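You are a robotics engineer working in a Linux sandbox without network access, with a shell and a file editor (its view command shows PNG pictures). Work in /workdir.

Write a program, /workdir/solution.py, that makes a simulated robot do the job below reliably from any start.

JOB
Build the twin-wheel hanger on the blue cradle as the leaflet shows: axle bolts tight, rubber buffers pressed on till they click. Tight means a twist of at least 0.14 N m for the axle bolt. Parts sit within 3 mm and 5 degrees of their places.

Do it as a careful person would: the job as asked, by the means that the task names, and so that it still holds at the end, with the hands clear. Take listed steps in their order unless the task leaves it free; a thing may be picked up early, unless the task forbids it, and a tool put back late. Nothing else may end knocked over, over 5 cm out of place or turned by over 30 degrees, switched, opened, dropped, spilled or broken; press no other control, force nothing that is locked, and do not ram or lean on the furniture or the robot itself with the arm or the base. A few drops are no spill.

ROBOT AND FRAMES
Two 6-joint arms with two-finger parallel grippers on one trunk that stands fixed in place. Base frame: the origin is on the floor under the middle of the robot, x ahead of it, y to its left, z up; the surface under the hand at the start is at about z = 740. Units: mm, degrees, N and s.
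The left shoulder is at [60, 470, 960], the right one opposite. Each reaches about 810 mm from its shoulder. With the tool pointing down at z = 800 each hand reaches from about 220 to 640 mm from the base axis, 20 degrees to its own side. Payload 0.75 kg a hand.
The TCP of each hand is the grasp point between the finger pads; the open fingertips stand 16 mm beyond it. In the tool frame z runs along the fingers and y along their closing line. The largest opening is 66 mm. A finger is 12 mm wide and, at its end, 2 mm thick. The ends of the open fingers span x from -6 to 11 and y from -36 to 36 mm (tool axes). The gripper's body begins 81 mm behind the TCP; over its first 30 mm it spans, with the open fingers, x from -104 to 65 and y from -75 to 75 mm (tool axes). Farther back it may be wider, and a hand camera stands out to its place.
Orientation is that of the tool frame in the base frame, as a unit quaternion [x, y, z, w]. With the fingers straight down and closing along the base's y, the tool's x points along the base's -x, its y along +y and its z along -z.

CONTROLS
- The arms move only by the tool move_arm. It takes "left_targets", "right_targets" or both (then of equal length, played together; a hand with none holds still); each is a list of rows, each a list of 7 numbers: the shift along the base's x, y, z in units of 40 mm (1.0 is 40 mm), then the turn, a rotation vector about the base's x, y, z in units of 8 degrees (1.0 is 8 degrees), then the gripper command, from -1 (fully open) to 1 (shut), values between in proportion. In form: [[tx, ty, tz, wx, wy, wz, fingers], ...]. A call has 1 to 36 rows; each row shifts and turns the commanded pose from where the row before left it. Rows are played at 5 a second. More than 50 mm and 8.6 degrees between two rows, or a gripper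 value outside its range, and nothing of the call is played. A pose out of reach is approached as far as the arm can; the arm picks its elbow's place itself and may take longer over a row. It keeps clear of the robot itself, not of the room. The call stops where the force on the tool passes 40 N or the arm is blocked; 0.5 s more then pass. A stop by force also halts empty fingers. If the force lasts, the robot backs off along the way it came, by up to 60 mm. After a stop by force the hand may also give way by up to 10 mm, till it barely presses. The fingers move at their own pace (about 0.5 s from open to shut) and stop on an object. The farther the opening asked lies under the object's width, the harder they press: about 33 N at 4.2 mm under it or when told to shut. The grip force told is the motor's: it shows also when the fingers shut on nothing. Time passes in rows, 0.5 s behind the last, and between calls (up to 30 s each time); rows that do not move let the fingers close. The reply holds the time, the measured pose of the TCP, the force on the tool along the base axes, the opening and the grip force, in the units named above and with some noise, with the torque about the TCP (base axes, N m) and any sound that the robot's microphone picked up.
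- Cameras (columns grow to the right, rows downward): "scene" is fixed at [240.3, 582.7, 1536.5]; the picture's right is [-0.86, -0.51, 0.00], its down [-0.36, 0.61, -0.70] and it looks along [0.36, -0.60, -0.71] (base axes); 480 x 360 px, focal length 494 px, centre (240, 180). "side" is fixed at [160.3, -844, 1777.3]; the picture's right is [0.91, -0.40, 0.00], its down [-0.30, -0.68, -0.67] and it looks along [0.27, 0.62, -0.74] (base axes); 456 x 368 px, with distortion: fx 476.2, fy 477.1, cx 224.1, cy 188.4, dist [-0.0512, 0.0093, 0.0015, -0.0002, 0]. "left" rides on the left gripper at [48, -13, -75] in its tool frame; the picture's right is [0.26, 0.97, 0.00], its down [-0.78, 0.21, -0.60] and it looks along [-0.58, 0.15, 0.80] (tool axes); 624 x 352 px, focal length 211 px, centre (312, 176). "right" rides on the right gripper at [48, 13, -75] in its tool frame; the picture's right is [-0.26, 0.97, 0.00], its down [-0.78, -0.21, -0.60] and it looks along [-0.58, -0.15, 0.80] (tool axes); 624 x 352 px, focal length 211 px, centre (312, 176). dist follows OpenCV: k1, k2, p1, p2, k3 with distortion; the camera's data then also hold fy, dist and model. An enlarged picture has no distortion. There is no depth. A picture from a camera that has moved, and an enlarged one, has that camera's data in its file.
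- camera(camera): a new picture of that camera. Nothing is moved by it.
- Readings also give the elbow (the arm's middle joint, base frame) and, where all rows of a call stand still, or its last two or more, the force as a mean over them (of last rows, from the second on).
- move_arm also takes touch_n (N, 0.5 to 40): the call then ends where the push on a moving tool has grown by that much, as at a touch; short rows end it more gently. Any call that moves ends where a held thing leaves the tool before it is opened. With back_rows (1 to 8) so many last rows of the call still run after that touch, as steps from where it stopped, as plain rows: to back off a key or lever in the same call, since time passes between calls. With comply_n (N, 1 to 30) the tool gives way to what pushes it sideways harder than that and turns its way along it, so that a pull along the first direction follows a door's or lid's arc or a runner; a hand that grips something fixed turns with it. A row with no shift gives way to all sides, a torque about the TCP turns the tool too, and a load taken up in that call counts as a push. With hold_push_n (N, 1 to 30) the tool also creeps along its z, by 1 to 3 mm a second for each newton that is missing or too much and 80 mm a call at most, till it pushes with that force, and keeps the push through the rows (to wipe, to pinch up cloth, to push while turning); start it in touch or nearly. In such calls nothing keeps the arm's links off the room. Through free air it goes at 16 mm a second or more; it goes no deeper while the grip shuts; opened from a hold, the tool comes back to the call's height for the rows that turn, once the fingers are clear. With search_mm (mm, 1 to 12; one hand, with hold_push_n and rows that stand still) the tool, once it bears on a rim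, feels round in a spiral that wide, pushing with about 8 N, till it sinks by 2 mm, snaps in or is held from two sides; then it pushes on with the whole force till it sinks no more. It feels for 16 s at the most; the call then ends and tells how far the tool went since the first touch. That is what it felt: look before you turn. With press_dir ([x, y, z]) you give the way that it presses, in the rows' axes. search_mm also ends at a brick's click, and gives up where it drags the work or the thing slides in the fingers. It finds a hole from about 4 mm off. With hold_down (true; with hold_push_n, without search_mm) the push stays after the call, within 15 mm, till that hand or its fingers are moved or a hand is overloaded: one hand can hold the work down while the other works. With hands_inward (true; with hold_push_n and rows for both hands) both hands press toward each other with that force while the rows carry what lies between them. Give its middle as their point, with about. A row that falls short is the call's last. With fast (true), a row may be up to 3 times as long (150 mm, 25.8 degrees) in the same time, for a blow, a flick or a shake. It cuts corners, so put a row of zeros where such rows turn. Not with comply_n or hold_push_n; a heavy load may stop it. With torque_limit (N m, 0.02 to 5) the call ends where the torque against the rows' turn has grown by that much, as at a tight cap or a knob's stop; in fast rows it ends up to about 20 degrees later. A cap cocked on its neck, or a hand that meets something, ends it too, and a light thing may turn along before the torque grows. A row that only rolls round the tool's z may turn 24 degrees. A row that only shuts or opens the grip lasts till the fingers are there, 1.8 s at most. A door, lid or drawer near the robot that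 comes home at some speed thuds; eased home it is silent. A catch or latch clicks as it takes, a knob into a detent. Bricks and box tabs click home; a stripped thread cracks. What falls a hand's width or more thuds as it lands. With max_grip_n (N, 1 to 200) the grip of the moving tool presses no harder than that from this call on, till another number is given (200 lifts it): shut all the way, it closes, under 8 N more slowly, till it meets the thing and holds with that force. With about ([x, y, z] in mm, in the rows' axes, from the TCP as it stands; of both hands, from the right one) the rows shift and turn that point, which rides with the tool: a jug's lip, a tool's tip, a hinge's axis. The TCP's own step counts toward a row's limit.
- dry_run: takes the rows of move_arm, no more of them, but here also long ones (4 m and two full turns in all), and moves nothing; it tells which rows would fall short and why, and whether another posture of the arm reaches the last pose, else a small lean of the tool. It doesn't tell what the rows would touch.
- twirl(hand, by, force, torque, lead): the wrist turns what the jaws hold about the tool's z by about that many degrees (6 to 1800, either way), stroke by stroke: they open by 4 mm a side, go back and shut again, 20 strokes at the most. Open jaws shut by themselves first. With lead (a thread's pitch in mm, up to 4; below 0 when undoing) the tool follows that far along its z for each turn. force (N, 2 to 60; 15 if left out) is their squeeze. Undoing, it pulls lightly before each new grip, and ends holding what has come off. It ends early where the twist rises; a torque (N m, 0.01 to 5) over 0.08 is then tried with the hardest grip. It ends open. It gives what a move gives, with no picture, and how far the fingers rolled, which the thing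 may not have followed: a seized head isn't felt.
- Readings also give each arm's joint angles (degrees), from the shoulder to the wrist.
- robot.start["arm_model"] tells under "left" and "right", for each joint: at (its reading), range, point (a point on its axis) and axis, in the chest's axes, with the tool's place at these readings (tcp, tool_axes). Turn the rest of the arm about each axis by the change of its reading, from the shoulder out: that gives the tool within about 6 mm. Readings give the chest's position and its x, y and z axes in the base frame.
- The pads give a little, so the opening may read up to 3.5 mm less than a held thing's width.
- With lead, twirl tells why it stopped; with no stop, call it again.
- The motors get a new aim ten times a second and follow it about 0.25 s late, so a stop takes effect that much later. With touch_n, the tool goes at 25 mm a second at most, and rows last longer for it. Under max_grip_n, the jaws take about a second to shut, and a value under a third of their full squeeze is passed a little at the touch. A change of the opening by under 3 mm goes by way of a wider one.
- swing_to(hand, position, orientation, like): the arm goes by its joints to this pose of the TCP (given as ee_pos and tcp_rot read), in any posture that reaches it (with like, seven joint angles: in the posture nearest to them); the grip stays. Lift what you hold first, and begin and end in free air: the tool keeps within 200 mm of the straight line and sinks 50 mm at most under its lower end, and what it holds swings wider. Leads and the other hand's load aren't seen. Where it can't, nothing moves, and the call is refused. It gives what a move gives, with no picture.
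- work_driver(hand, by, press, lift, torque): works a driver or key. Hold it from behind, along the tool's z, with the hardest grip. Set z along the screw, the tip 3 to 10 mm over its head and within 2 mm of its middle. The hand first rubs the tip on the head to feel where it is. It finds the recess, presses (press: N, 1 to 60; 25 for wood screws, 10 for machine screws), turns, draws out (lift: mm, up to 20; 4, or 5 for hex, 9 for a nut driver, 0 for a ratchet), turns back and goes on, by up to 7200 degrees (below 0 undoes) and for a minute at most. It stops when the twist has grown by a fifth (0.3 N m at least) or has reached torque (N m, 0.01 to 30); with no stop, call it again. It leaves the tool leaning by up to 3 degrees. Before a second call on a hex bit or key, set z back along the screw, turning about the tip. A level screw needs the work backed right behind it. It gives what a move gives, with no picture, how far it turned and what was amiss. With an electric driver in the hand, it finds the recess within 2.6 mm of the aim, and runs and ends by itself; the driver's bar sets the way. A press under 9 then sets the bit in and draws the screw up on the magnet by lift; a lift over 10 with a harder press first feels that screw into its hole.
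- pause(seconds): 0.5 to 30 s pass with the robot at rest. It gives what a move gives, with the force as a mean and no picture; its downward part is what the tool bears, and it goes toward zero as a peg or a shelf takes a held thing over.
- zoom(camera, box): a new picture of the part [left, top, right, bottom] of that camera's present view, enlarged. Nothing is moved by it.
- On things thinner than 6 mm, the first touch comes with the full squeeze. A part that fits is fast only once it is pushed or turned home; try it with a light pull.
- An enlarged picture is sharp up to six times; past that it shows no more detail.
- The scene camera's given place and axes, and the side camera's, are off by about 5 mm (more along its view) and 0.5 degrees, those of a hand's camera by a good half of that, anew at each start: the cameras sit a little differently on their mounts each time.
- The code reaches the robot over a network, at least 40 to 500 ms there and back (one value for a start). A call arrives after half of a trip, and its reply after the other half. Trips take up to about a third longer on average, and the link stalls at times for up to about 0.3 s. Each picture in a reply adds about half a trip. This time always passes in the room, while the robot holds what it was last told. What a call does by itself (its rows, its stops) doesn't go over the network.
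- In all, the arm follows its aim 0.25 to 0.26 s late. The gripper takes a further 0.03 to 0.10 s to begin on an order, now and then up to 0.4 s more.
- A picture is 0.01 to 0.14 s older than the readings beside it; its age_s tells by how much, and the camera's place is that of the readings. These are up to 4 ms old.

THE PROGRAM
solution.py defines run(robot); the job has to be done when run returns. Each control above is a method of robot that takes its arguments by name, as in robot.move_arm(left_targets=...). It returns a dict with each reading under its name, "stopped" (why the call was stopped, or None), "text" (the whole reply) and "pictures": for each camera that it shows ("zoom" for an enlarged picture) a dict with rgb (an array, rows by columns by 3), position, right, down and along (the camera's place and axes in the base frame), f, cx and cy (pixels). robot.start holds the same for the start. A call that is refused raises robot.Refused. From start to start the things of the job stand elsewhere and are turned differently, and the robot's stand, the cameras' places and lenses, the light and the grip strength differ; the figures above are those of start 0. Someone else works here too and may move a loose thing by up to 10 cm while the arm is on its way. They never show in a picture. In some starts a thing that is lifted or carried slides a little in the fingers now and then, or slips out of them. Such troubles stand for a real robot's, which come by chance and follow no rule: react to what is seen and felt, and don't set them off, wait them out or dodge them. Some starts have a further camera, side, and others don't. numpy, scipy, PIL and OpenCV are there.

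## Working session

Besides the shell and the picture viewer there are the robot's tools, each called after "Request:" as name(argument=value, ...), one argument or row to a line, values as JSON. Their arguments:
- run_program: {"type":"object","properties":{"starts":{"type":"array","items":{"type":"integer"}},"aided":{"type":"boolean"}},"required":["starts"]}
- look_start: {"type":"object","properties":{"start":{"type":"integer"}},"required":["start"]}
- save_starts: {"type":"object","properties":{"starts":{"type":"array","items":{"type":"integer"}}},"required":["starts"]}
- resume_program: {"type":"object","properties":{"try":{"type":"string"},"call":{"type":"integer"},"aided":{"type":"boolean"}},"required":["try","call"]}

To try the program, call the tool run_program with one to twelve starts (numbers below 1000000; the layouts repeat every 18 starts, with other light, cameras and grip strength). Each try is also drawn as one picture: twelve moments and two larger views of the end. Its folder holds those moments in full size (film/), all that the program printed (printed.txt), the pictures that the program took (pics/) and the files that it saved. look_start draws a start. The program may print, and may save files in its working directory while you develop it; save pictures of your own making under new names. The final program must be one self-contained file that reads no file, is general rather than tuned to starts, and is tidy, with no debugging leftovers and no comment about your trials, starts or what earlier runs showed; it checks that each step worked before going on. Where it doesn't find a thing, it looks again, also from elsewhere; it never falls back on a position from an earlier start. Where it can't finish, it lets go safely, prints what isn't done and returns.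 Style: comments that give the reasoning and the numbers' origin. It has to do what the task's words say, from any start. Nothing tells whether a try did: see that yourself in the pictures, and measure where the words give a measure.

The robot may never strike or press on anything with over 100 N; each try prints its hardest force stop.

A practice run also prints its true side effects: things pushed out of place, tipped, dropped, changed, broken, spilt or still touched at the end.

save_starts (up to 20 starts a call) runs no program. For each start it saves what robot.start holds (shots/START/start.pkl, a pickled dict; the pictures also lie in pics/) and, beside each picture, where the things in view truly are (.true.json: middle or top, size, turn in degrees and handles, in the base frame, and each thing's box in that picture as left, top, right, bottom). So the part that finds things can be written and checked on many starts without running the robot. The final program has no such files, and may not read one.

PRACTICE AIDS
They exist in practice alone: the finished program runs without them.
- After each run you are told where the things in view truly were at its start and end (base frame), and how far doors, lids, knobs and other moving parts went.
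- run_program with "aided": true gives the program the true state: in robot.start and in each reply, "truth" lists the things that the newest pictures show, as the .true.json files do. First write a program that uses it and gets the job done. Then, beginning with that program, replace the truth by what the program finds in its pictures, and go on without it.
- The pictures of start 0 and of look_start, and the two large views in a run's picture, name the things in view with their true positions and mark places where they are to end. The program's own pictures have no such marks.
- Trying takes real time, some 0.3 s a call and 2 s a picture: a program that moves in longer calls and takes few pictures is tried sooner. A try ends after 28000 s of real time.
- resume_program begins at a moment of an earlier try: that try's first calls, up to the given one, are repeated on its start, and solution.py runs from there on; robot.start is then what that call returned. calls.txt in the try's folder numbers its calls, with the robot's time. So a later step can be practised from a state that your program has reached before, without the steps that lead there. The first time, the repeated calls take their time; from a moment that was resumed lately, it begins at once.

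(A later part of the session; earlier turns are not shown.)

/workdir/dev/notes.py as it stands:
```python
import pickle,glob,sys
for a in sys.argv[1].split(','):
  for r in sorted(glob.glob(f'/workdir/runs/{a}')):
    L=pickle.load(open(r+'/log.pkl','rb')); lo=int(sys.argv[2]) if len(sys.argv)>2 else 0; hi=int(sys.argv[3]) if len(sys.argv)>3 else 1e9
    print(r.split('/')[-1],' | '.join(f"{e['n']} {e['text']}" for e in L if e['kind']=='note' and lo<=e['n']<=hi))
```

```bash
cd /workdir; cat src/i_hands.py
```

```text
# ----------------------------------------------------------------------------------------------
# Handling: measuring from close by, picking up and setting down
# ----------------------------------------------------------------------------------------------

WEIGHT = dict(frame=4.7, wheel=0.4, bush=0.15, washer=0.05, bolt=0.35, buffer=0.05)     # N, from their sizes
HARDEST = 200
SQUEEZE = dict(frame=HARDEST, wheel=15, bush=15, washer=12, bolt=25, buffer=15)         # N
PIVOT = np.array([np.mean(PINS), 0, 0])     # on the cradle; the frame has some 2 degrees of play about it


class Hands(Bench):
    # ---- measuring ----

    def sight(self, arm, spot, hiding=()):
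        """A view, with the arm measured against the cradle and the hanger as far as they are in it."""
        view = arm.look(spot)
        start = view.T = arm.model(view.q) @ arm.mount
        arm.believe(view, arm.camera_doubt(view.q))
        before = [thing.T for thing in self.built]
        camera = Freedom([view, arm.part] if arm.part else view, arm.camera_doubt(view.q))
        play = [Freedom(self.built, [0.3, 0.3, 0, 0, 0, 1], self.cradle.T @ pose(PIVOT))] if self.built else []
        found = fit(view, [self.cradle, *self.built[:1]], [camera, *play], [*self.known, *hiding]).values()
        count = sum(n for _, n in found)
        if count < 60 or sum(share * n for share, n in found) < FOUND * count:
            view.T, camera.doubt = start, arm.camera_doubt(view.q)
            for thing, T in zip(self.built, before):
                thing.T = T
        view.doubt = camera.doubt + np.diag([0.3] * 3 + [0.1] * 3) ** 2
        arm.believe(view, view.doubt)
        return view

    def locate(self, arm, thing, seat=None):
        """Measures a thing from close by, and if need be from a little higher, where it glints differently.
        If it isn't about where it was, it has to be looked for anew."""
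        lying = angle(thing.T[:3, 2], UP) > 45
        for again in (False, True):
            if again:
                arm.follow(arm.line(pose([-12, 12 * SIDES[arm.side], 20]) @ arm.T), 15)
            view = self.sight(arm, (thing.middle, thing.radius + 10))
            start, was = view.T, seat() if seat else thing.T
            for wider in (1, 2.5):
                view.T, thing.T = start, was
                sigma = wider * np.r_[3, 3, 2, 2, 2, 2] if thing is self.frame else [2.5 * wider, 2.5 * wider, 0.5, 0.5, 0.5, 5 * wider * lying]
                share, count = fit(view, [thing], [Freedom(thing, sigma, pose(thing.middle)), Freedom(view, view.doubt)], self.known)[thing]
                if share > (0.45 if thing.name == 'bolt' and wider == 1 else 0.58) and count > 25:
                    arm.believe(view, view.doubt)
                    return view
            thing.T = was
        self.forget(thing)
        raise Trouble(f'the {thing.name} is not where it was expected')

    def post_watcher(self, arm, place):
        """Takes the other hand to where it sees a place from the side, well clear of this one."""
        other = self.arms[1 - self.arms.index(arm)]
        way = unit((place - other.shoulder) * [1, 1, 0])
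        self.travel(other, pose((place - 235 * way) * [1, 1, 0] + (BENCH + 125) * UP, tool_axes(heading(way), 20)), FULLY_OPEN)
        return other

    def measure_hold(self, arm, spot, watcher=None):
        """Measures the arm and how the thing sits in its fingers; gives the views. The thing turns most easily
        about their closing line, and may have slid."""
        self.check_grip(arm)
        part, views = arm.part, [self.sight(watcher, spot, make_fingers(arm.width, arm.T))] if watcher else []
        views.append(self.sight(arm, spot))
        options, watched_from = [], views[0].T
        for slid, unlikely in ((1, 0), (3.5, 0.08)):
            arm.carry_along()
            views[0].T = watched_from
            freedom = Freedom(part, [1.5 * slid, 0.6, 1.5 * slid, 1.5, 3 * slid, 1.5], arm.T @ pose(TIP - [0, 0, 4]))
            share, count = fit(views, [part], [freedom] + [Freedom(view, view.doubt) for view in views[:-1]],
                               self.known + make_fingers(arm.width, arm.T))[part]
            options.append(((share - unlikely) * (count > 15), part.T))
            if options[-1][0] > 0.75:
                break
        share, T = max(options, key=lambda option: option[0])
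        if share > 0.4:
            arm.in_hand = inv(arm.T) @ T
        arm.carry_along()
        if share <= 0.4:
            raise Trouble(f'the {part.name} is not to be seen in the hand')
        return views

    # ---- picking up ----

    def descend(self, arm, goal, opening, over=6.0):
        """From the height of a look, takes the open fingers down round a thing; the last stretch goes by feel.
        Tells how far they stay short."""
        arm.follow(arm.line(raised(goal, over + 1), raised(goal, HOVER)), 10, opening)
        arm.settle(raised(goal, over), TIP, 1.0, 3)
        return arm.lower(goal, TIP, 2.0, 10)

    def take_hold(self, arm, thing, in_hand):
        arm.part, arm.in_hand, thing.held = thing, in_hand, True
        arm.load, arm.held_width, arm.source, arm.troubles = WEIGHT[thing.name], arm.width, thing.T, 0

    def pick(self, arm, key, thing):
        """Grips a thing where it lies. If a look from close by shows it elsewhere, the hand goes there and looks again."""
        self.use(arm)
        over = None
        for _ in range(3):
            way = self.room(thing).reaches([arm], thing, thing.T, [(arm, key)]).get((arm, key))
            if not way:
                raise Trouble(f'the {thing.name} is out of reach')
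            _, goal, opening, width = way
            if over is not None and (abs(pose_error(goal, over)) < 10).all():
                break
            over = goal
            self.travel(arm, raised(goal, HOVER), FULLY_OPEN)
            self.locate(arm, thing)
        self.descend(arm, goal, opening)
        arm.set_fingers(0, max_grip_n=SQUEEZE[thing.name])
        if not width - 5.5 < arm.width < width + 2:
            raise Trouble(f'the grip on the {thing.name} failed')
        # The closing fingers push the thing to the middle between them, and turn it square to them.
        hold = inv(arm.T) @ thing.T
        if thing is self.frame:
            square, point = turn_onto(hold[:3, 1] * np.sign(hold[1, 1]), [0, 1, 0]), FORK_GRIP * [1, key[1][0], 1]
        elif key[1] == 'pinch':
            square, point = turn_onto(hold[:3, 2] * np.sign(hold[1, 2]), [0, 1, 0]), thing.grip * UP
        else:
            square, point = turn_onto(hold[:3, 2], hold[:3, 2] * [1, 0, 1]), (22 if key[1] == 'shank' else thing.grip) * UP
        point = app(hold, point)
        self.take_hold(arm, thing, pose([0, -point[1], 0]) @ about(point, square) @ hold)

    def stages(self, thing):
        """Free places on the cradle where a thing can be set down for a new grip, each 2 mm over its floor."""
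        if thing is self.frame:     # on both pads, with its tail beside the pins
            places = [pose([17, 55 * side, PLATE]) for side in (1, -1)]
        elif thing.name == 'wheel':
            places = [pose([-10, 50 * side, PLATE]) for side in (1, -1)]
        else:
            ways = [(0, 0)] if thing.name != 'bolt' else []
            if thing.name == 'bolt' or angle(thing.T[:3, 2], UP) > 135:      # what stands on its head is laid down first
                ways += [(tilt, yaw) for tilt in thing.rests if 0 < tilt < 180 for yaw in range(0, 360, 45)]
            places = [pose([-65, 65 * side, 0]) @ thing.resting(*way) for side in (1, -1) for way in ways]
        places = [raised(self.cradle.T @ place, CRADLE_TOP + 2) for place in places]
        return [T for T in places if all(norm(app(T, thing.centre) - part.middle) > 50 for part in self.loose if part is not thing)]

    def plan(self, thing, seat, stages):
        """The arm and grip that take a thing to its seat. Where no one grip serves well at both ends, they take
        it to a stage instead. Costs up to 7 are easy; a stage costs 4."""
        room = self.room(thing)
        here, there = (room.reaches(self.arms, thing, T) for T in (thing.T, seat))
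        best = *best_carry(here, there), None
        for stage in stages:
            if best[0] > 7 and (abs(pose_error(stage, thing.T)) > 15).any():
                between = room.reaches(self.arms, thing, stage, {*here, *there})
                cost, arm, key = best_carry(here, between)
                cost += min(best_carry(between, there)[0], 25) + 4
                best = min(best, (cost, arm, key, stage), key=lambda plan: plan[0])
        return best

    def fetch(self, thing, seat, may_lift=True):
        """Grips a thing so that it can be put on its seat; gives the arm."""
        for _ in range(4):
            if thing.held:
                return next(arm for arm in self.arms if arm.part is thing)
            cost, arm, key, stage = self.plan(thing, seat, self.stages(thing) if may_lift else [])
            note(thing.name, arm and arm.side[0], key, round(cost, 1), 'stage' * (stage is not None))
            if arm is None:
                break
            self.pick(arm, key, thing)
            if stage is not None:
                self.set_down(arm, stage)
        raise Trouble(f'there is no way to grip the {thing.name}')

    # ---- carrying and setting down ----

    def check_grip(self, arm):
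        if arm.width < arm.held_width - 3:
            raise Trouble(f'the {arm.part.name} has slipped from the fingers')

    def tool_for(self, arm, target, like):
        """The tool pose that gives the held thing this pose. A round part only needs its axis to be right."""
        R = target[:3, :3]
        if arm.part is not self.frame:
            R = turn_onto((like @ arm.in_hand)[:3, 2], R[:, 2]) @ (like @ arm.in_hand)[:3, :3]
        return pose(target[:3, 3], R) @ inv(arm.in_hand)

    def easiest_hold(self, arm, target):
        """The cost and the tool pose of the easiest way to hold the thing in a pose; a round one may be spun."""
        poses = [target @ pose(R=rz(spin)) @ inv(arm.in_hand) for spin in ([0] if arm.part is self.frame else range(0, 360, 5))]
        cost, goal, _ = self.room().easiest(arm, [(0, T) for T in poses], arm.width, arm.part)
        return (cost, goal) if goal is not None else min(((strain(arm, T) + 50, T) for T in poses), key=lambda option: option[0])

    def carry(self, arm, target, height, planned=None):
        """Takes the held thing to a height over a pose, holding it as is easiest in the planned pose."""
        cost, goal = self.easiest_hold(arm, target if planned is None else planned)
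        if cost == np.inf:
            raise Trouble(f'the {arm.part.name} is held so that it does not reach its place')
        goal = self.tool_for(arm, target, goal)
        self.use(arm)
        self.rise(arm, 25)      # slowly, for it may stand on a peg
        self.travel(arm, raised(goal, height))
        return goal

    def bring(self, arm, target, entry=0.0, planned=None, watched=False, beside=None):
        """Brings the held thing to 3 mm over a pose's entry, measured from close by; gives the tool pose at the
        target. That is a function, as it may be known better after each look. The hand's own camera can't tell
        a long part's tilt, so the other hand may watch; it also measures a loose part beside the target."""
        part = arm.part
        goal = self.carry(arm, target(), entry + HOVER, planned)
        self.measure_hold(arm, (part.middle - HOVER / 2 * UP, part.radius + HOVER / 2))
        goal = self.tool_for(arm, target(), goal)
        arm.follow(arm.line(raised(goal, entry + 10)), 8)
        watcher = self.post_watcher(arm, part.p) if watched else None
        views = self.measure_hold(arm, (part.middle - 8 * UP, part.radius + 12), watcher)
        if beside:
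            was, scene = beside.T, self.known + make_fingers(arm.width, arm.T)
            if fit(views, [beside], [Freedom(beside, [1.5, 1.5, 0.3, 0, 0, 0])], scene)[beside][0] < 0.45:
                beside.T = was
        goal = self.tool_for(arm, target(), goal)
        if not allowed(arm.joints(raised(goal, entry))):
            raise Trouble(f'the {part.name} has turned in the fingers')
        point = self.lead_point(arm)
        for height in (7, 4):
            arm.nudge(raised(goal, entry + height), point)
        arm.settle(raised(goal, entry + 3), point)
        return goal

    def lead_point(self, arm):
        """The point of the held thing that has to be most exact, in the tool's frame."""
        return app(arm.in_hand, PIVOT - [FRAME_SEAT[0, 3], 0, 0] if arm.part is self.frame else [0, 0, 0])

    def fingertip_height(self, arm, tool):
        return app(tool, hand_points(arm.width)[0])[:, 2].min()

    def let_go(self, arm, room=5.0):
        part, arm.part, arm.load = arm.part, None, 0.0
        if part:
            part.held = False
        arm.set_fingers(arm.width + 2 + 2 * room)

    def rise(self, arm, height=HOVER):
        arm.follow(arm.line(raised(arm.T, height)), 10)

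    def set_down(self, arm, stage):
        """By feel; the next grip begins with a look anyway."""
        part = arm.part
        goal = self.carry(arm, stage, 10)
        self.check_grip(arm)
        arm.lower(raised(goal, -12), app(arm.in_hand, part.centre), 2.0, 8)
        part.T = pose([*part.p[:2], stage[2, 3] - 2], stage[:3, :3])
        arm.part = None
        part.held = False
        self.let_go(arm)
        self.rise(arm)

    def put_away(self, arm):
        part = arm.part
        places = self.stages(part) + [raised(arm.source, 2)] * (part.name in ('wheel', 'bolt'))
        if not places:
            raise Trouble(f'there is no room to set the {part.name} down')
        self.set_down(arm, min(places, key=lambda place: self.easiest_hold(arm, place)[0]))

    def recover(self):
        """After trouble: makes each arm's command known again and takes its hand clear. A thing that is still
        held gets one more try with the same grip, and is then set down."""
        for arm in self.arms:
            arm.swing(arm.q)
            part = arm.part
            if not part or arm.width < arm.held_width - 3:
                self.let_go(arm)
                if part:
                    self.forget(part)
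            if arm.T[2, 3] < CARRY_HEIGHT + 30:
                self.rise(arm)
        for arm in self.arms:
            if arm.part:
                arm.troubles += 1
                if arm.troubles > 1:
                    self.put_away(arm)
```

```bash
cd /workdir; cat src/e_arm.py
```

```text
# ----------------------------------------------------------------------------------------------
# The arms
# ----------------------------------------------------------------------------------------------

# Links as in robot.start["arm_model"]. The upper arm has a kink of 59.55 mm.
UPPER_ARM, KINK, FOREARM, HAND = np.hypot(300, 59.55), np.degrees(np.arctan2(59.55, 300)), 300.0, 199.75
# The joints' ranges less a margin for their lag; the wrist keeps clear of its singular, straight pose.
LOWEST, HIGHEST = np.array([-150, -80, 26, -165, 12, -170]), np.array([150, 68.5, 165, 165, 121, 170])
SOFTNESS = np.array([0.3, 0.21, 0.16, 0.7, 0.58, 5.5])      # degrees for each N m, from pressing on the bench
WIND_UP = np.array([1.2, 1.8, 1.2, 1.5, 1.5, 2.5])          # a tool that is stuck is pushed by no more: some 6 to 10 N
FULLY_OPEN = 66.0


def chain(q):
    """A point on each joint's axis, the axes and the tool's pose, all from the shoulder."""
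    waist = rz(q[0])
    forearm = waist @ ry(q[1] + q[2])
    rolled = forearm @ rz(q[3])
    R = rolled @ ry(q[4]) @ rz(q[5])
    elbow = UPPER_ARM * (waist @ ry(q[1] + KINK))[:, 2]
    wrist = elbow + FOREARM * forearm[:, 2]
    return (np.array([0 * UP, 0 * UP, elbow, wrist, wrist, wrist]),
            np.array([UP, waist[:, 1], waist[:, 1], forearm[:, 2], rolled[:, 1], R[:, 2]]), pose(wrist + HAND * R[:, 2], R))


def jacobian(q, point=(0, 0, 0)):
    """The shift (mm) of a point in the tool's frame and the tool's turn, for each degree of each joint."""
    points, axes, T = chain(q)
    return np.r_[np.cross(axes, app(T, point) - points).T * RAD, axes.T]


def joints_for(T):
    """The elbow-up joint angles for a tool pose given from the shoulder; out of reach the arm is straight."""
    wrist = T[:3, 3] - HAND * T[:3, 2]
    d, slope = norm(wrist), angle(UP, wrist)
    a, b = (np.degrees(np.arccos(np.clip((m * m + d * d - n * n) / (2 * m * d), -1, 1)))
            for m, n in ((UPPER_ARM, FOREARM), (FOREARM, UPPER_ARM)))
    M = (rz(heading(wrist)) @ ry(slope + b)).T @ T[:3, :3]
    return np.array([heading(wrist), slope - a - KINK, a + b + KINK, heading(M[:, 2]), angle(UP, M[:, 2]), heading([-M[2, 0], M[2, 1]])])


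def tool_axes(azimuth, lean):
    """Fingers down, closing level, their tips swung by lean toward the azimuth; the camera is behind them."""
    return rz(azimuth) @ ry(180 - lean)


def pose_error(wanted, actual, point=(0, 0, 0)):
    return np.r_[app(wanted, point) - app(actual, point), rotvec(wanted[:3, :3] @ actual[:3, :3].T)]


class Trouble(Exception):
    """Something did not go as planned; the step may be tried again."""


class Arm:
    """One arm, moved by true poses.

    Two errors lie between a command and the truth. The joints lag behind their aims by their sag and by a
    band of friction: both are learnt from the readings (lag) and added to each command. The readings are
    off by joint offsets, which the hand's camera measures (offsets, shift), and by a small rest that holds
    only near the last picture (local)."""

    def __init__(self, robot, side):
        self.robot, self.side = robot, side
        self.shoulder = np.round(robot.start['chest position']) + [60, 470 * SIDES[side], 0]
        self.offsets, self.shift, self.local = np.zeros(6), np.zeros(3), np.eye(4)
        # All places are counted from the cradle, so the shift and the waist also take up the error of its first guess.
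        askew = np.r_[1, np.zeros(5), np.cross(UP, self.shoulder - [500, 0, 0]) * RAD]
        self.model_doubt = np.diag([0.7, 0.6, 0.6, 2, 1.2, 2.5, 15, 15, 2]) ** 2 + 1.5 ** 2 * np.outer(askew, askew)
        self.lag = np.r_[np.zeros(6), 0.22, 0.85, 0.36, 0.12, 0.05, 0.3]
        self.lag_doubt = np.diag(np.r_[0.1, 0.4, 0.4, 0.3, 0.3, 0.3, 0.08, 0.12, 0.12, 0.06, 0.04, 0.08]) ** 2
        self.way, self.opening, self.load = np.zeros(6), FULLY_OPEN, 0.0
        self.part = self.in_hand = self.source = self.aim = self.grey = None
        self.held_width, self.troubles, self.clicked = 0.0, 0, False
        self.take(robot.start)
        self.mount = inv(self.read) @ Picture(robot.start['pictures'][side]).read

    # ---- readings and the model ----

    def take(self, reply):
        self.read = pose(reply[self.side + '_ee_pos'], Rotation.from_quat(reply[self.side + '_tcp_rot']).as_matrix())
        self.q = joints_for(pose(-self.shoulder) @ self.read)
        self.width, self.squeeze = reply[self.side + '_gripper_width'], reply[self.side + '_finger_force']
        self.twist = reply[self.side + '_moment'][2]
        self.clicked |= any(line.startswith('heard') and ('snap' in line or 'click' in line) for line in reply['text'].splitlines())
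        self.carry_along()

    def carry_along(self):
        if self.part:
            self.part.T = self.T @ self.in_hand

    def model(self, q):
        return pose(self.shoulder + self.shift) @ chain(q + self.offsets)[2]

    @property
    def T(self):
        return self.local @ self.model(self.q)

    def joints(self, T):
        return joints_for(pose(-self.shoulder - self.shift) @ inv(self.local) @ T) - self.offsets

    def sag(self, q, push=0.0):
        """How far the aims must lie from the joints to bear the arm and its load, and to push down (N)."""
        points, axes, T = chain(q)
        elbow, wrist = points[2], points[3]
        # Weights in N with their places and the number of joints that bear them.
        weights = ((6.0, elbow * 2 / 3, 2), (5.6, (elbow + wrist) / 2, 3), (7.5, app(T, [-20, 0, -100]), 6),
                   (self.load - push, app(T, [0, 0, 10]), 6))
        return SOFTNESS * sum(w / 1000 * (np.cross(p - points, UP) * axes).sum(1) * (np.arange(6) < n) for w, p, n in weights)

    def aim_for(self, q, push=0.0):
        return q + self.sag(q, push) + self.lag[:6] + self.way * self.lag[6:]

    def learn_lag(self, travelled):
        """A Kalman step on the joints that were at an edge of their band. Aims jitter by 0.7 mm and 0.25 degrees."""
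        self.lag_doubt[:6, :6] += np.diag([0.3, 1, 1, 1, 1, 1]) * 0.2 ** 2 * min(0.02 + travelled / 150, 1)
        use = (abs(self.way) == 1) | (np.arange(6) >= 3)
        to_joints = np.linalg.inv(jacobian(self.q))
        noise = to_joints @ np.diag([0.7] * 3 + [0.25] * 3) ** 2 @ to_joints.T + 0.07 ** 2 * np.eye(6)
        H = np.c_[np.eye(6), np.diag(self.way)][use]
        gain = self.lag_doubt @ H.T @ np.linalg.inv(H @ self.lag_doubt @ H.T + noise[use][:, use])
        self.lag += gain @ np.clip(self.aim - self.aim_for(self.q), -1, 1)[use]
        self.lag_doubt -= gain @ H @ self.lag_doubt

    # ---- commands ----

    def swing(self, q):
        """Goes to these joints by an absolute command; rows are relative, so this tells where the aim is."""
        aim = np.clip(q, LOWEST - 3, HIGHEST + 1) + self.sag(q) + self.lag[:6]
        T = pose(self.shoulder) @ chain(aim)[2]
        like = np.insert(aim * ([-1, 1, 1, -1, 1, -1] if self.side == 'left' else 1), 2, 0)
        self.take(self.robot.swing_to(hand=self.side, position=T[:3, 3].tolist(), like=like.tolist(),
                                      orientation=Rotation.from_matrix(T[:3, :3]).as_quat().tolist()))
        self.aim, self.way = aim, np.zeros(6)

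    def play(self, aims, **options):
        """Plays a row for each aim (more if it is too long for one)."""
        poses, rows = [chain(u)[2] for u in [self.aim, *aims]], []
        for a, b in zip(poses, poses[1:]):
            step = pose_error(b, a)
            n = int(max(norm(step[:3]) / 48, norm(step[3:]) / 8.4)) + 1
            rows += [[*(step[:3] / n / 40).tolist(), *(step[3:] / n / 8).tolist(), float(1 - 2 * self.opening / FULLY_OPEN)]] * n
        self.aim = aims[-1]
        for i in range(0, len(rows), 36):
            reply = self.robot.move_arm(**{self.side + '_targets': rows[i:i + 36]}, **options)
            self.take(reply)
            if reply['stopped']:
                raise Trouble(f"the {self.side} arm was {reply['stopped']}")

    def aims_along(self, path, push=0.0):
        """Aims that take the joints along a path; each is put at the edge of its band that it moves toward."""
        aims, rest = [], self.q.copy()
        for q in path:
            moving = abs(q - rest) > 0.08
            self.way, rest = np.where(moving, np.sign(q - rest), self.way), np.where(moving, q, rest)
            aims.append(self.aim_for(q, push))
        return aims

    def follow(self, path, speed=40.0, opening=None, fingers_first=False, push=None):
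        """Along a path of joint angles at up to speed mm a row, easing out so that nothing overshoots.
        With a push (N, downward) the tool is in touch with something; otherwise it has to arrive."""
        path = np.array([self.q, *path])
        if abs(np.diff(path, axis=0)).max() > 90:
            raise Trouble(f'the {self.side} wrist would have to turn over on its way')
        poses = [chain(q)[2] for q in path]
        steps = [pose_error(b, a) for a, b in zip(poses, poses[1:])]
        length = np.cumsum([0] + [max(norm(s[:3]), 5 * norm(s[3:]), 4.5 * abs(d).max(), 1e-6) for s, d in zip(steps, np.diff(path, axis=0))])
        marks, step = [length[-1]], min(speed, 5.0)
        while marks[0] > 1.3 * step:
            marks.insert(0, marks[0] - step)
            step = min(speed, 2.5 * step)
        self.opening = self.opening if opening is None else opening
        aims = self.aims_along(np.array([np.interp(marks, length, joint) for joint in path.T]).T, push or 0)
        self.play([self.aim] * fingers_first + aims + aims[-1:] * int(length[-1] > 40))
        if push is None:
            short = pose_error(chain(path[-1])[2], chain(self.q)[2])
            if norm(short[:3]) > 18 or norm(short[3:]) > 5:     # three times what the joints' friction explains
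                raise Trouble(f'the {self.side} arm did not get where it was sent')
            self.learn_lag(length[-1])

    def line(self, goal, start=None):
        """Joint angles along the straight way to a pose."""
        start = self.T if start is None else start
        step = pose_error(goal, start)
        n = int(max(norm(step[:3]) / 10, norm(step[3:]) / 4)) + 1
        return [self.joints(pose(start[:3, 3] + step[:3] * s, rot(step[3:] * s) @ start[:3, :3])) for s in np.arange(1, n + 1) / n]

    def nudge(self, goal, point, planned=0.0):
        """One small step that brings a point of the tool toward its goal; gives the shift that was commanded.

        Each mm of command adds jitter, so the step is kept close to the planned one, and a joint doesn't turn
        back across its band for a small gain: the others make up for it, at the price of up to 1.5 degrees."""
        error = pose_error(goal, self.T, point)
        scale = np.array([0.2, 0.2, 0.4] + [1.5 if norm(error[3:]) < 1.5 else 0.12] * 3)
        moving, turning_back = np.array([100, 30, 30, 60, 80, 8]), np.array([60, 150, 100, 0, 0, 8])
        A, error, options = jacobian(self.q, point) / scale[:, None], error / scale, []
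        for free in product((True, False), repeat=4):
            free = np.r_[free[:3], True, True, free[3]]
            B = A * free
            step = np.linalg.solve(B.T @ B + np.diag(moving), B.T @ error + moving * planned * free)
            options.append((((B @ step - error) ** 2 + moving * (step - planned) ** 2 + turning_back * (step * self.way < 0)).sum(), step))
        step = min(options, key=lambda option: option[0])[1]
        way = np.where(abs(step) > [0, 0, 0, 0.05, 0.03, 0], np.sign(step), self.way)
        aim, self.way = self.aim + (way - self.way) * self.lag[6:], way
        lead = aim - self.aim_for(self.q)
        step = np.clip(step, np.minimum(-WIND_UP - lead, 0), np.maximum(WIND_UP - lead, 0))
        self.play([aim + step])
        return jacobian(self.q, point)[:3] @ step

    def settle(self, goal, point, within=0.5, tries=4):
        for _ in range(tries):
            error = pose_error(goal, self.T, point)
            if norm(error[:2]) < within and abs(error[2]) < 1.2 and norm(error[3:]) < 2:
                break
            self.nudge(goal, point)

    def lower(self, goal, point, step=1.5, give=8.0, guided=-np.inf, patience=0, way=None):
        """Takes a point of the tool straight down to its goal, and tells how high over that it ends.

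        The arm is soft, so a touch shows as a command that runs ahead of the tool: give (mm) of that, 2 to 3 N,
        ends it. With patience it first feels round for a hole in so many steps of a spiral. Under the height
        guided, the hole leads the way and nothing is corrected sideways. A way gives the pose for each height."""
        ahead, felt, way = 0.0, 0, way or partial(raised, goal)
        for _ in range(80 + patience):
            error = pose_error(goal, self.T, point)[:3]
            height, touching = -error[2], ahead > give
            if height < 0.4 or (touching and (felt >= patience or height < guided)):
                break
            felt += touching
            aside = -error * [1, 1, 0] if height < guided else 0.06 * felt * rz(35 * felt)[:, 0]
            down = 0 if touching else min(step, max(height / 2, 0.6))
            commanded = self.nudge(pose(aside) @ way(height - down), point, self.joints(way(height - down)) - self.joints(way(height)))
            ahead = max(ahead - commanded[2] - height - pose_error(goal, self.T, point)[2], 0)
        return -pose_error(goal, self.T, point)[2]

    def relax(self):
        """Puts each aim in the middle of its band: the arm stays where it is and presses on nothing."""
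        self.way = np.zeros(6)
        self.play([self.aim_for(self.q)])

    def set_fingers(self, opening, **options):
        self.opening = min(opening, FULLY_OPEN)
        self.play([self.aim] * 2, **options)

    # ---- the hand's camera ----

    def look(self, *spots):
        """A picture, and an enlarged one of each spot (centre, radius)."""
        view = View(Picture(self.robot.camera(camera=self.side)['pictures'][self.side]), self.T @ self.mount)
        view.q, view.grey, view.fingers = self.q, self.grey, make_fingers(self.width, inv(self.mount))
        view.mask_fingers(view.pictures[0])
        for centre, radius in spots:
            self.enlarge(view, centre, radius)
        return view

    def enlarge(self, view, centre, radius):
        wide = view.pictures[0]
        depth = max(app(inv(view.T), centre)[2], 20)
        half = wide.size / 2 * np.clip(2.3 * radius * wide.f / depth / wide.size[1], 1 / 6, 0.8)     # sharp up to six times
        middle = np.clip(view.project(centre), half, wide.size - half)
        reply = self.robot.zoom(camera=self.side, box=np.r_[middle - half, middle + half].tolist())
        view.pictures.append(Picture(reply['pictures']['zoom']))
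        view.mask_fingers(view.pictures[-1])

    def find_mount(self, view):
        """The camera sits some mm off its given place on the hand: the fingers in its pictures tell where."""
        self.enlarge(view, app(self.T, [0, 0, 8]), 48)
        fingers, seen = make_fingers(self.width, np.eye(4)), View(view.pictures[0], self.mount.copy())
        seen.pictures = view.pictures
        for finger in fingers:
            finger.held = True
        found = fit(seen, fingers, [Freedom(seen, [3, 3, 3, 0.25, 0.25, 0.25])])
        if min(share for share, _ in found.values()) < 0.5:
            raise Trouble(f'the {self.side} fingers are not to be made out')
        self.mount, view.T, view.fingers = seen.T, self.T @ seen.T, make_fingers(self.width, inv(seen.T))
        for picture in view.pictures:
            view.mask_fingers(picture)

    def sighting_jacobian(self, q):
        return np.c_[jacobian(q + self.offsets, self.mount[:3, 3]), np.eye(6, 3)]

    def camera_doubt(self, q):
        """How far the camera may be off the model: by its own doubt, and by 1 mm and 0.3 degrees that it can't explain."""
        H = self.sighting_jacobian(q)
        return H @ self.model_doubt @ H.T + np.diag([1.0] * 3 + [0.3] * 3) ** 2

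    def believe(self, view, doubt):
        """A Kalman step on the model; and from here on the tool is taken to be where this fitted view puts it."""
        H = self.sighting_jacobian(view.q)
        before = self.camera_doubt(view.q)
        gain = self.model_doubt @ H.T @ np.linalg.inv(before)
        step = gain @ pose_error(view.T, self.model(view.q) @ self.mount)
        self.offsets, self.shift = self.offsets + step[:6], self.shift + step[6:]
        self.model_doubt = self.model_doubt - gain @ (before - doubt) @ gain.T
        self.local = view.T @ inv(self.mount) @ inv(self.model(view.q))
        self.carry_along()
```

```bash
cd /workdir; cat src/h_bench.py src/g_plan.py
```

```text
# ----------------------------------------------------------------------------------------------
# The bench: what is known to lie where, going about over it, and searching it
# ----------------------------------------------------------------------------------------------

# Poses from which the hands' cameras together show the whole bench: for each arm three rows (y), and in
# each row three places (x, lean). The middle one of the first row shows the cradle.
LOOKOUT_ROWS, LOOKOUT_PLACES = dict(left=(260, 110, 400), right=(-170, -330, -20)), ((420, 5), (330, -5), (500, 15))
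CARRY_HEIGHT = BENCH + 72       # clears a bolt that stands in the hanger, the tallest thing at 63 mm
FOUND = 0.6                     # the share of a thing's outline that has to lie on edges


class Bench:
    def __init__(self, robot):
        self.arms = [Arm(robot, side) for side in SIDES]
        self.cradle, self.frame, self.rest, self.board = make_cradle(), make_frame(), make_rest(), make_board()
        self.loose, self.built = [], []      # the parts that were found, and what is already on the cradle
        self.lost_at, self.wood = None, 0

    @property
    def known(self):
        return [b for b in dict.fromkeys([self.cradle, self.frame, self.rest, self.board, *self.built, *self.loose]) if b.T is not None]

    def room(self, *things):
        behind = [app(thing.T, thing.corners)[:, 0].max() + 12 for thing in things if thing]
        return Room(self.known, max([(self.cradle.p[0] if self.cradle.T is not None else 550) + 95, *behind]))

    # ---- going about ----

    def park_pose(self, arm):
        return pose([320, 470 * SIDES[arm.side], 1000], tool_axes(0, 0))

    def park(self, arm):
        if norm(arm.T[:3, 3] - self.park_pose(arm)[:3, 3]) > 40:
            self.travel(arm, self.park_pose(arm))

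    def use(self, arm):
        for other in self.arms:
            if other is not arm:
                self.park(other)

    def travel(self, arm, goal, opening=None):
        """Straight up, across by the joints and straight down. Where the way across would dip or swing out
        toward the leaflet, it is taken higher or nearer to the shoulder."""
        points = np.vstack([*hand_points(FULLY_OPEN), *([app(arm.in_hand, arm.part.corners)] if arm.part else [])])
        reach = max(app(T, points)[:, 0].max() - (app(T, points)[:, 2].min() - BENCH) / 2 for T in (arm.T, goal))
        room = Room([], max(self.room().leaflet, reach))
        for higher, nearer in product((0, 40, 90), (0, 25, 50)):
            up, over = (raised(T, max(CARRY_HEIGHT + higher - app(T, points)[:, 2].min(), 0)) for T in (arm.T, goal))
            a, b = (np.clip(arm.joints(T), LOWEST, HIGHEST) for T in (up, over))
            fold = nearer * np.array([0, -0.8, 1, 0, 0, 0])
            across = [a + (b - a) * s + fold * np.sin(np.pi * s) for s in np.linspace(0, 1, 21)]
            clouds = [app(arm.local @ arm.model(q), points) for q in across]
            if all(X[:, 2].min() > CARRY_HEIGHT - 8 and room.gap(X) > 0 for X in clouds):
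                break
        arm.follow(np.clip([*arm.line(up), *across, *arm.line(goal, over)], LOWEST - 3, HIGHEST + 1), 30 if arm.part else 45, opening)

    # ---- looking about ----

    def orient(self, arm, view):
        """Corrects the arm's idea of where it is by the cradle in this view; tells if that could be done."""
        start = view.T = arm.model(view.q) @ arm.mount
        freedom = Freedom(view, arm.camera_doubt(view.q))
        share, count = fit(view, [self.cradle], [freedom], self.known)[self.cradle]
        if share < FOUND or count < 40:
            view.T, freedom.doubt = start, arm.camera_doubt(view.q)
        arm.believe(view, freedom.doubt)
        return view.T is not start

    def lookouts(self, arms, near=None):
        """Takes the arms to one lookout after another, the nearest to a place first, and gives their views."""
        places = [(arm, x, LOOKOUT_ROWS[arm.side][row], lean) for row in range(3) for arm in arms for x, lean in LOOKOUT_PLACES]
        if near is not None:
            places.sort(key=lambda place: np.hypot(place[1] + 70 + 4 * place[3] - near[0], (place[2] - near[1]) / 2))
        for arm, x, y, lean in places:
            self.use(arm)
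            self.travel(arm, pose([x, y, 1000], tool_axes(-15 * SIDES[arm.side], lean)), FULLY_OPEN)
            yield arm, arm.look()

    def begin(self):
        """Parks the arms, and has each find its camera's mount, the bench's grey and the cradle."""
        for arm in self.arms:
            arm.swing(arm.joints(self.park_pose(arm)))
        for arm in self.arms:
            for _, view in self.lookouts([arm]):
                if arm.grey is None:
                    arm.find_mount(view)
                    t, seen = bench_map(view, BENCH)
                    arm.grey = view.grey = np.median(t[seen], axis=0)
                if self.cradle.T is None:
                    best = matches(view, self.cradle, BENCH + CRADLE_TOP, [0], [])[:1]
                    self.cradle.T = pose([*best[0][1][:2], BENCH]) if best else None
                if self.cradle.T is not None and self.orient(arm, view):
                    self.scan(arm, view)
                    break
                if arm is self.arms[0]:
                    self.cradle.T = None
            else:
                raise Trouble('the cradle is not to be found')

    def missing(self):
        names = [thing.name for thing in (self.frame, self.board) if thing.T is None]
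        return names + [name for name in PART_NAMES if sum(part.name == name for part in self.loose + self.built) < 2]

    def search(self, name):
        """Looks round till all things of this name are found, first where the last one was lost."""
        if name in self.missing():
            for arm, view in self.lookouts(self.arms if name == 'frame' else self.arms[::-1], self.lost_at):
                self.orient(arm, view)
                self.scan(arm, view)
                if name not in self.missing():
                    break
        self.lost_at = None

    def forget(self, thing):
        """A thing is gone from its place. If it stood on the board, that may have been moved with all on it."""
        on_board = lambda part: self.board.T is not None and self.board.gap(part.p[None]) < 3
        gone = [thing, self.board, *filter(on_board, self.loose)] if on_board(thing) else [thing]
        self.loose, self.lost_at = [part for part in self.loose if part not in gone], thing.middle
        for other in gone:
            other.T = None

    def scan(self, arm, view):
        """Tries the guesses that a view gives for all that is missing."""
        for name in ('frame', 'board', *PART_NAMES):
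            if name not in self.missing() or (name in ON_BOARD and self.board.T is None):
                continue
            if name == 'frame':
                guesses = matches(view, self.frame, BENCH + 18, range(0, 360, 10), [])[:1]
            elif name == 'board':
                guesses = matches(view, self.board, BENCH + 20, range(-90, 90, 10), self.known)[:1]
            elif name == 'bolt':
                guesses = specks(view, self.known)[:8]
            else:
                guesses = matches(view, Part(name), BENCH + 16, [0], self.known if name == 'wheel' else self.built[1:] + self.loose)[:4]
            for score, place, yaw in guesses:
                if name in self.missing() and (name == 'bolt' or score > 0.48):
                    close = copy(view)
                    close.pictures = view.pictures[:1]
                    arm.enlarge(close, place, 125 if name in ('frame', 'board') else 45)
                    if name == 'frame':
                        self.identify_frame(close, place, yaw)
                    elif name == 'board':
                        self.identify_board(close, place, yaw)
                    else:
                        self.identify_part(close, place, name)

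    def identify_frame(self, view, place, yaw):
        """The frame need not lie level."""
        self.rest.T, guess = None, self.frame_at_rest(pose(place, rz(yaw)))
        self.frame.T = raised(guess, max(BENCH + 9 - guess[2, 3], 0))
        share, count = fit(view, [self.frame], [Freedom(self.frame, [6, 6, 5, 4, 4, 4])], self.known)[self.frame]
        if share < FOUND or count < 200:
            self.frame.T = None
            return
        self.wood = 0
        self.measure_rest(view)

    def measure_rest(self, view):
        """Little of the wooden rest shows, so the views are added up. In doubt it is taken to be under the frame."""
        z = BENCH + REST_TOP
        under_frame = bench_map(view, z)[1] & ~open_map(view, z, [self.frame])[1]
        self.wood = 0.7 * self.wood + votes(view, self.rest, z, [b for b in self.known if b is not self.rest]) + 0.05 * under_frame
        distance = norm(GRID[..., :2] - self.frame.middle[:2], axis=-1)
        templates = {yaw: np.maximum(footprint(self.rest, yaw), 0) for yaw in range(0, 360, 4)}
        for _, place, yaw in best_places(np.float32(self.wood * ramp(distance, 260, 80)), templates, z, 0.02)[:1]:
            self.rest.T = pose([*place[:2], BENCH], rz(yaw))
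            fit(view, [self.rest], [Freedom(self.rest, [3, 3, 0, 0, 0, 2.5])], self.known)

    def identify_board(self, view, place, yaw):
        """The board is the same both ways round; the parts on it tell its ends apart."""
        options = []
        for turn in (yaw, yaw + 180):
            board = make_board()
            board.T, parts = pose([*place[:2], BENCH], rz(turn)), [Part(name) for name in ON_BOARD for _ in BOARD_ROWS]
            for part, y in zip(parts, BOARD_ROWS * 3):
                part.T = board.T @ pose([ON_BOARD[part.name][0], y, ON_BOARD[part.name][1]])
            fit(view, [board, *parts], [Freedom([board, *parts], [5, 5, 1, 0, 0, 4])], self.known)
            found = fit(view, [board, *parts], [Freedom(part, [1, 1, 0, 0, 0, 0]) for part in parts], self.known, coarse=False)
            if found[board][0] > FOUND and min(count for _, count in found.values()) > 8:
                options.append((sum(share for share, _ in found.values()), board.T, [part for part in parts if found[part][0] > 0.5]))
        if options:
            _, self.board.T, parts = max(options, key=lambda option: option[0])
            self.loose += [part for part in parts if all(norm(part.p - other.p) > 10 for other in self.loose)]

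    def floor(self, places, without=None):
        """The height of what lies under each place."""
        eye = np.mean(np.atleast_2d(places), axis=0) + 1e5 * UP
        rays = unit(np.atleast_2d(places) - eye)
        depth = cast([b for b in self.known if not b.held and b is not without], eye, rays)[0]
        return np.maximum(eye[2] + depth * rays[:, 2], BENCH).reshape(np.shape(places)[:-1])

    def frame_at_rest(self, T):
        """How the frame comes to lie at a place: with its centre of weight as low as what is under it allows."""
        T, points = level(T, BENCH), self.frame.underside
        heights = self.floor(app(T, points), self.frame) - BENCH
        z, *slope = linprog([1, *FRAME_WEIGHT_AT], -np.c_[np.ones(len(points)), points[:, :2]], -heights, bounds=(None, None)).x
        return raised(T, z) @ pose(R=turn_onto(UP, [-slope[0], -slope[1], 1]))

    def identify_part(self, view, place, name):
        """Fits the part in each way that it can rest. A bolt has to match by its shading as well."""
        part, options = Part(name), [(0, None)]
        for _ in range(3):
            place = view.p + (place - view.p) * (self.floor(place) + min(part.height / 2, 8) - view.p[2]) / (place[2] - view.p[2])
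        floor = self.floor(place)
        if name == 'bolt':
            guesses = [(likeness - 0.3, T) for likeness, T in match_bolt(view, place, floor, self.known)]
        else:
            guesses = [(0, pose([*place[:2], floor]) @ part.resting(tilt, yaw))
                       for tilt in part.rests for yaw in (range(0, 360, 30) if 0 < tilt < 180 else [0])]
        for bonus, part.T in guesses:
            sigma = [1.2, 1.2, 1, 0, 0, 6] if name == 'bolt' else [3.5, 3.5, 1, 0, 0, 12]
            share, count = fit(view, [part], [Freedom(part, sigma, pose(part.middle))], self.known)[part]
            options.append(((share + bonus) * (count > (80 if name == 'bolt' else 30)), part.T))
        score, part.T = max(options, key=lambda option: option[0])
        if score > 0.7 and all(norm(part.middle - other.middle) > 12 for other in self.loose + self.built[1:]):
            self.loose.append(part)


# ----------------------------------------------------------------------------------------------
# Choosing an arm and a grip. With the tool upright an arm doesn't reach the axles, so the tool leans.
# ----------------------------------------------------------------------------------------------

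FORK_GRIP, FORK_WIDTH = np.array([-6.0, AXLE_Y, FORK_TOP - 2]), 26.0
TIP = np.array([np.mean(TIP_X), 0, TIP_Z])
ROOM = 7.0          # each finger's room at the side of a thing that it goes down to
UNSURE = dict(pinch=2, flat=4)      # the cost of grips that have little hold
HOVER = 35.0        # the height over a grip or a seat from which the hand looks


@lru_cache
def hand_points(opening):
    """Points on the fingers, and on the gripper's body as the task gives it, in the tool's frame."""
    (z0, *tip), (z1, *root) = FINGER_WEDGE
    fingers = []
    for z in (16, 13, 10, 6, 2, -3, -9, -16, -24, -34, -46, -58):
        x0, x1, y0, y1 = np.add(tip, np.subtract(root, tip) * (z - z0) / (z1 - z0))
        fingers += [(x, s * (y + opening / 2), z) for x in np.linspace(x0, x1, 4) for y in (y0, y1) for s in (1, -1)]
    return np.array(fingers), np.array(list(product(np.linspace(-104, 65, 8), np.linspace(-75, 75, 7), (-81, -111))))


def pad_point(lean, below):
    """The middle of the finger's level chord at the height below over its lowest corner, in the tool's frame."""
    lean = wrap(lean, 180)
    down = np.array([np.sin(lean * RAD), np.cos(lean * RAD)])
    (z0, a0, b0, *_), (z1, a1, b1, *_) = FINGER_WEDGE
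    corners = np.array([(a1, z1), (a0, z0), (b0, z0), (b1, z1)])
    depth = corners @ down - (corners @ down).max() + below
    ends = [p + (q - p) * d / (d - e) for p, q, d, e in zip(corners, corners[1:], depth, depth[1:]) if (d > 0) != (e > 0)]
    x, z = np.mean(ends, axis=0)
    return np.array([x, 0, z])


def grips(thing, T):
    """Ways to grip a thing that has this pose: a key, which is the same for grips that hold it alike, the
    width between the fingers, and tool poses, each with a cost for being askew."""
    tilt = angle(T[:3, 2], UP)
    lying = 45 < tilt < 135

    def placed(point, pad, turns, skews=(0,)):
        """A lying part swings round between the closing fingers, so they may come down on it askew."""
        turns = [(skew, rz(skew) @ T[:3, :3] @ R) for R in turns for skew in skews]
        return [((skew / 14) ** 2 + (R[2, 1] / 0.22) ** 2, pose(app(T, point) - R @ pad, R)) for skew, R in turns if R[2, 2] < -0.5]

    for lean in (lean for lean in range(-175, 180, 5) if abs(abs(lean) - tilt) < 60):       # against the thing's axis
        if not isinstance(thing, Part):
            for side, spin in product((1, -1), (0, 180)):
                yield (lean, (side, spin)), FORK_WIDTH, placed(FORK_GRIP * [1, side, 1], pad_point(lean, 7), [tool_axes(spin, lean)])
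        elif not lying:
            turns = [tool_axes(azimuth, lean) for azimuth in range(0, 360, 6)]
            yield (lean, 'top'), thing.width, placed(thing.grip * UP, pad_point(lean, thing.below), turns)
            if thing.name == 'washer':      # off its peg, the fingertips can't reach under it
                yield (lean, 'flat'), thing.width, placed(thing.grip * UP, pad_point(lean, 1.8), turns)
        else:
            turns = [tool_axes(heading(T[2, :2]) + side + roll, lean) for side in (0, 180) for roll in (0, 12, -12)]
            yield (lean, 'top'), thing.width, placed(thing.grip * UP, TIP - [0, 0, 4], turns, (0, 15, -15))
            if thing.name == 'bolt' and lean % 10 == 0:
                yield (lean, 'shank'), 8.0, placed(22 * UP, TIP - [0, 0, 3], turns, (0, 20, -20))
    if thing.name == 'bolt' and lying:      # the head is pinched like a coin, with the fingertips just clear of the shank
        turns = [T[:3, :3].T @ tool_axes(heading(T[:3, 2]) + side, lean) for side in (90, -90) for lean in range(-55, 60, 5)]
        yield (90, 'pinch'), 11.5, placed(thing.grip * UP, TIP + [0, 0, 4.5], turns, (0, 12, -12, 24, -24))


def tail_grip(lean):
    """The tool's pose on the frame for lifting it. The frame weighs 4.7 N and twists out of a weak grip anywhere
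    but next to its centre of weight: at the root of the tail, with the fingers' steeper edges bearing on the
    crossbar and ending 2 mm under it."""
    R = tool_axes(180, -lean)
    return pose([-22, 0, -2] - R @ [TIP_X[1], 0, TIP_Z], R)


def head_grip(bolt, lean, azimuth):
    """The tool pose for turning a bolt that stands; the fingertips stay 2 mm over its washer."""
    R = tool_axes(azimuth, lean)
    return pose(app(bolt.T, bolt.grip * UP) - R @ pad_point(lean, 3.5), R)


def allowed(q):
    return (q > LOWEST).all() and (q < HIGHEST).all()


def strain(arm, T):
    """How awkward a tool pose is; infinite if it, or the one over it, is out of reach."""
    q = arm.joints(T)
    if not (allowed(q) and allowed(arm.joints(raised(T, 70)))):
        return np.inf
    sight = angle(T[:3, :3] @ ([0, 0, 12] - arm.mount[:3, 3]), -UP)        # a flat view tells little about distance
    return ((max(66 - q[2], 0) / 13) ** 2 + (max(q[1] - 63, 0) / 4) ** 2 + (max(28 - q[4], 0) / 10) ** 2
            + (q[3] / 70) ** 2 + 0.5 * (q[5] / 160) ** 8 + (angle(T[:3, 2], -UP) / 35) ** 2 + (sight / 50) ** 4)


class Room:
    """What the hand has to keep clear of: the bench, the known things and the leaflet.

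    The leaflet stands behind the cradle and behind every part, and leans back by 30 degrees or more."""

    def __init__(self, bodies, leaflet):
        self.bodies, self.leaflet = bodies, leaflet

    def gap(self, X, without=None):
        near = [b.gap(X) for b in self.bodies if b is not without and b.T is not None and not b.held]
        height = X[:, 2] - BENCH
        return min(height.min(), ((self.leaflet - X[:, 0]) * np.cos(30 * RAD) + height * np.sin(30 * RAD)).min(), *near)

    def crowding(self, T, opening, thing):
        """A cost for a hand that comes close to other things; infinite if it meets them."""
        fingers, body = (self.gap(app(T, X), thing) for X in hand_points(opening))
        return np.inf if fingers < -2.1 or body < 5 else (max(2.5 - fingers, 0) / 2) ** 2 + (max(20 - body, 0) / 10) ** 2

    def easiest(self, arm, poses, width, thing):
        """The best of some tool poses: its cost, the pose and the opening to go down with."""
        best = np.inf, None, None
        for cost, T in sorted(((strain(arm, T) + askew, T) for askew, T in poses), key=lambda pair: pair[0]):
            for room, dearer in ((ROOM, 0), (3, 1.5)):
                if cost + dearer < best[0]:
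                    total = cost + dearer + self.crowding(T, min(width + 2 * room, FULLY_OPEN), thing)
                    best = min(best, (total, T, min(width + 2 * room, FULLY_OPEN)), key=lambda option: option[0])
        return best

    def reaches(self, arms, thing, T, keys=None):
        """For each arm and kind of grip that can hold the thing in this pose, the easiest way to."""
        found = {(arm, key): (*self.easiest(arm, poses, width, thing), width)
                 for key, width, poses in grips(thing, T) for arm in arms if keys is None or (arm, key) in keys}
        return {key: way for key, way in found.items() if way[0] < np.inf}


def best_carry(here, there):
    """The cheapest grip that serves at both ends: its cost, arm and key."""
    return min(((here[k][0] + there[k][0] + UNSURE.get(k[1][1], 0), *k) for k in here if k in there),
               key=lambda carry: carry[0], default=(np.inf, None, None))
```

```bash
cd /workdir; python3 dev/notes.py 'runs/026_*' | tr '|' '\n' | cut -c1-170
```

```text
(no output)
```

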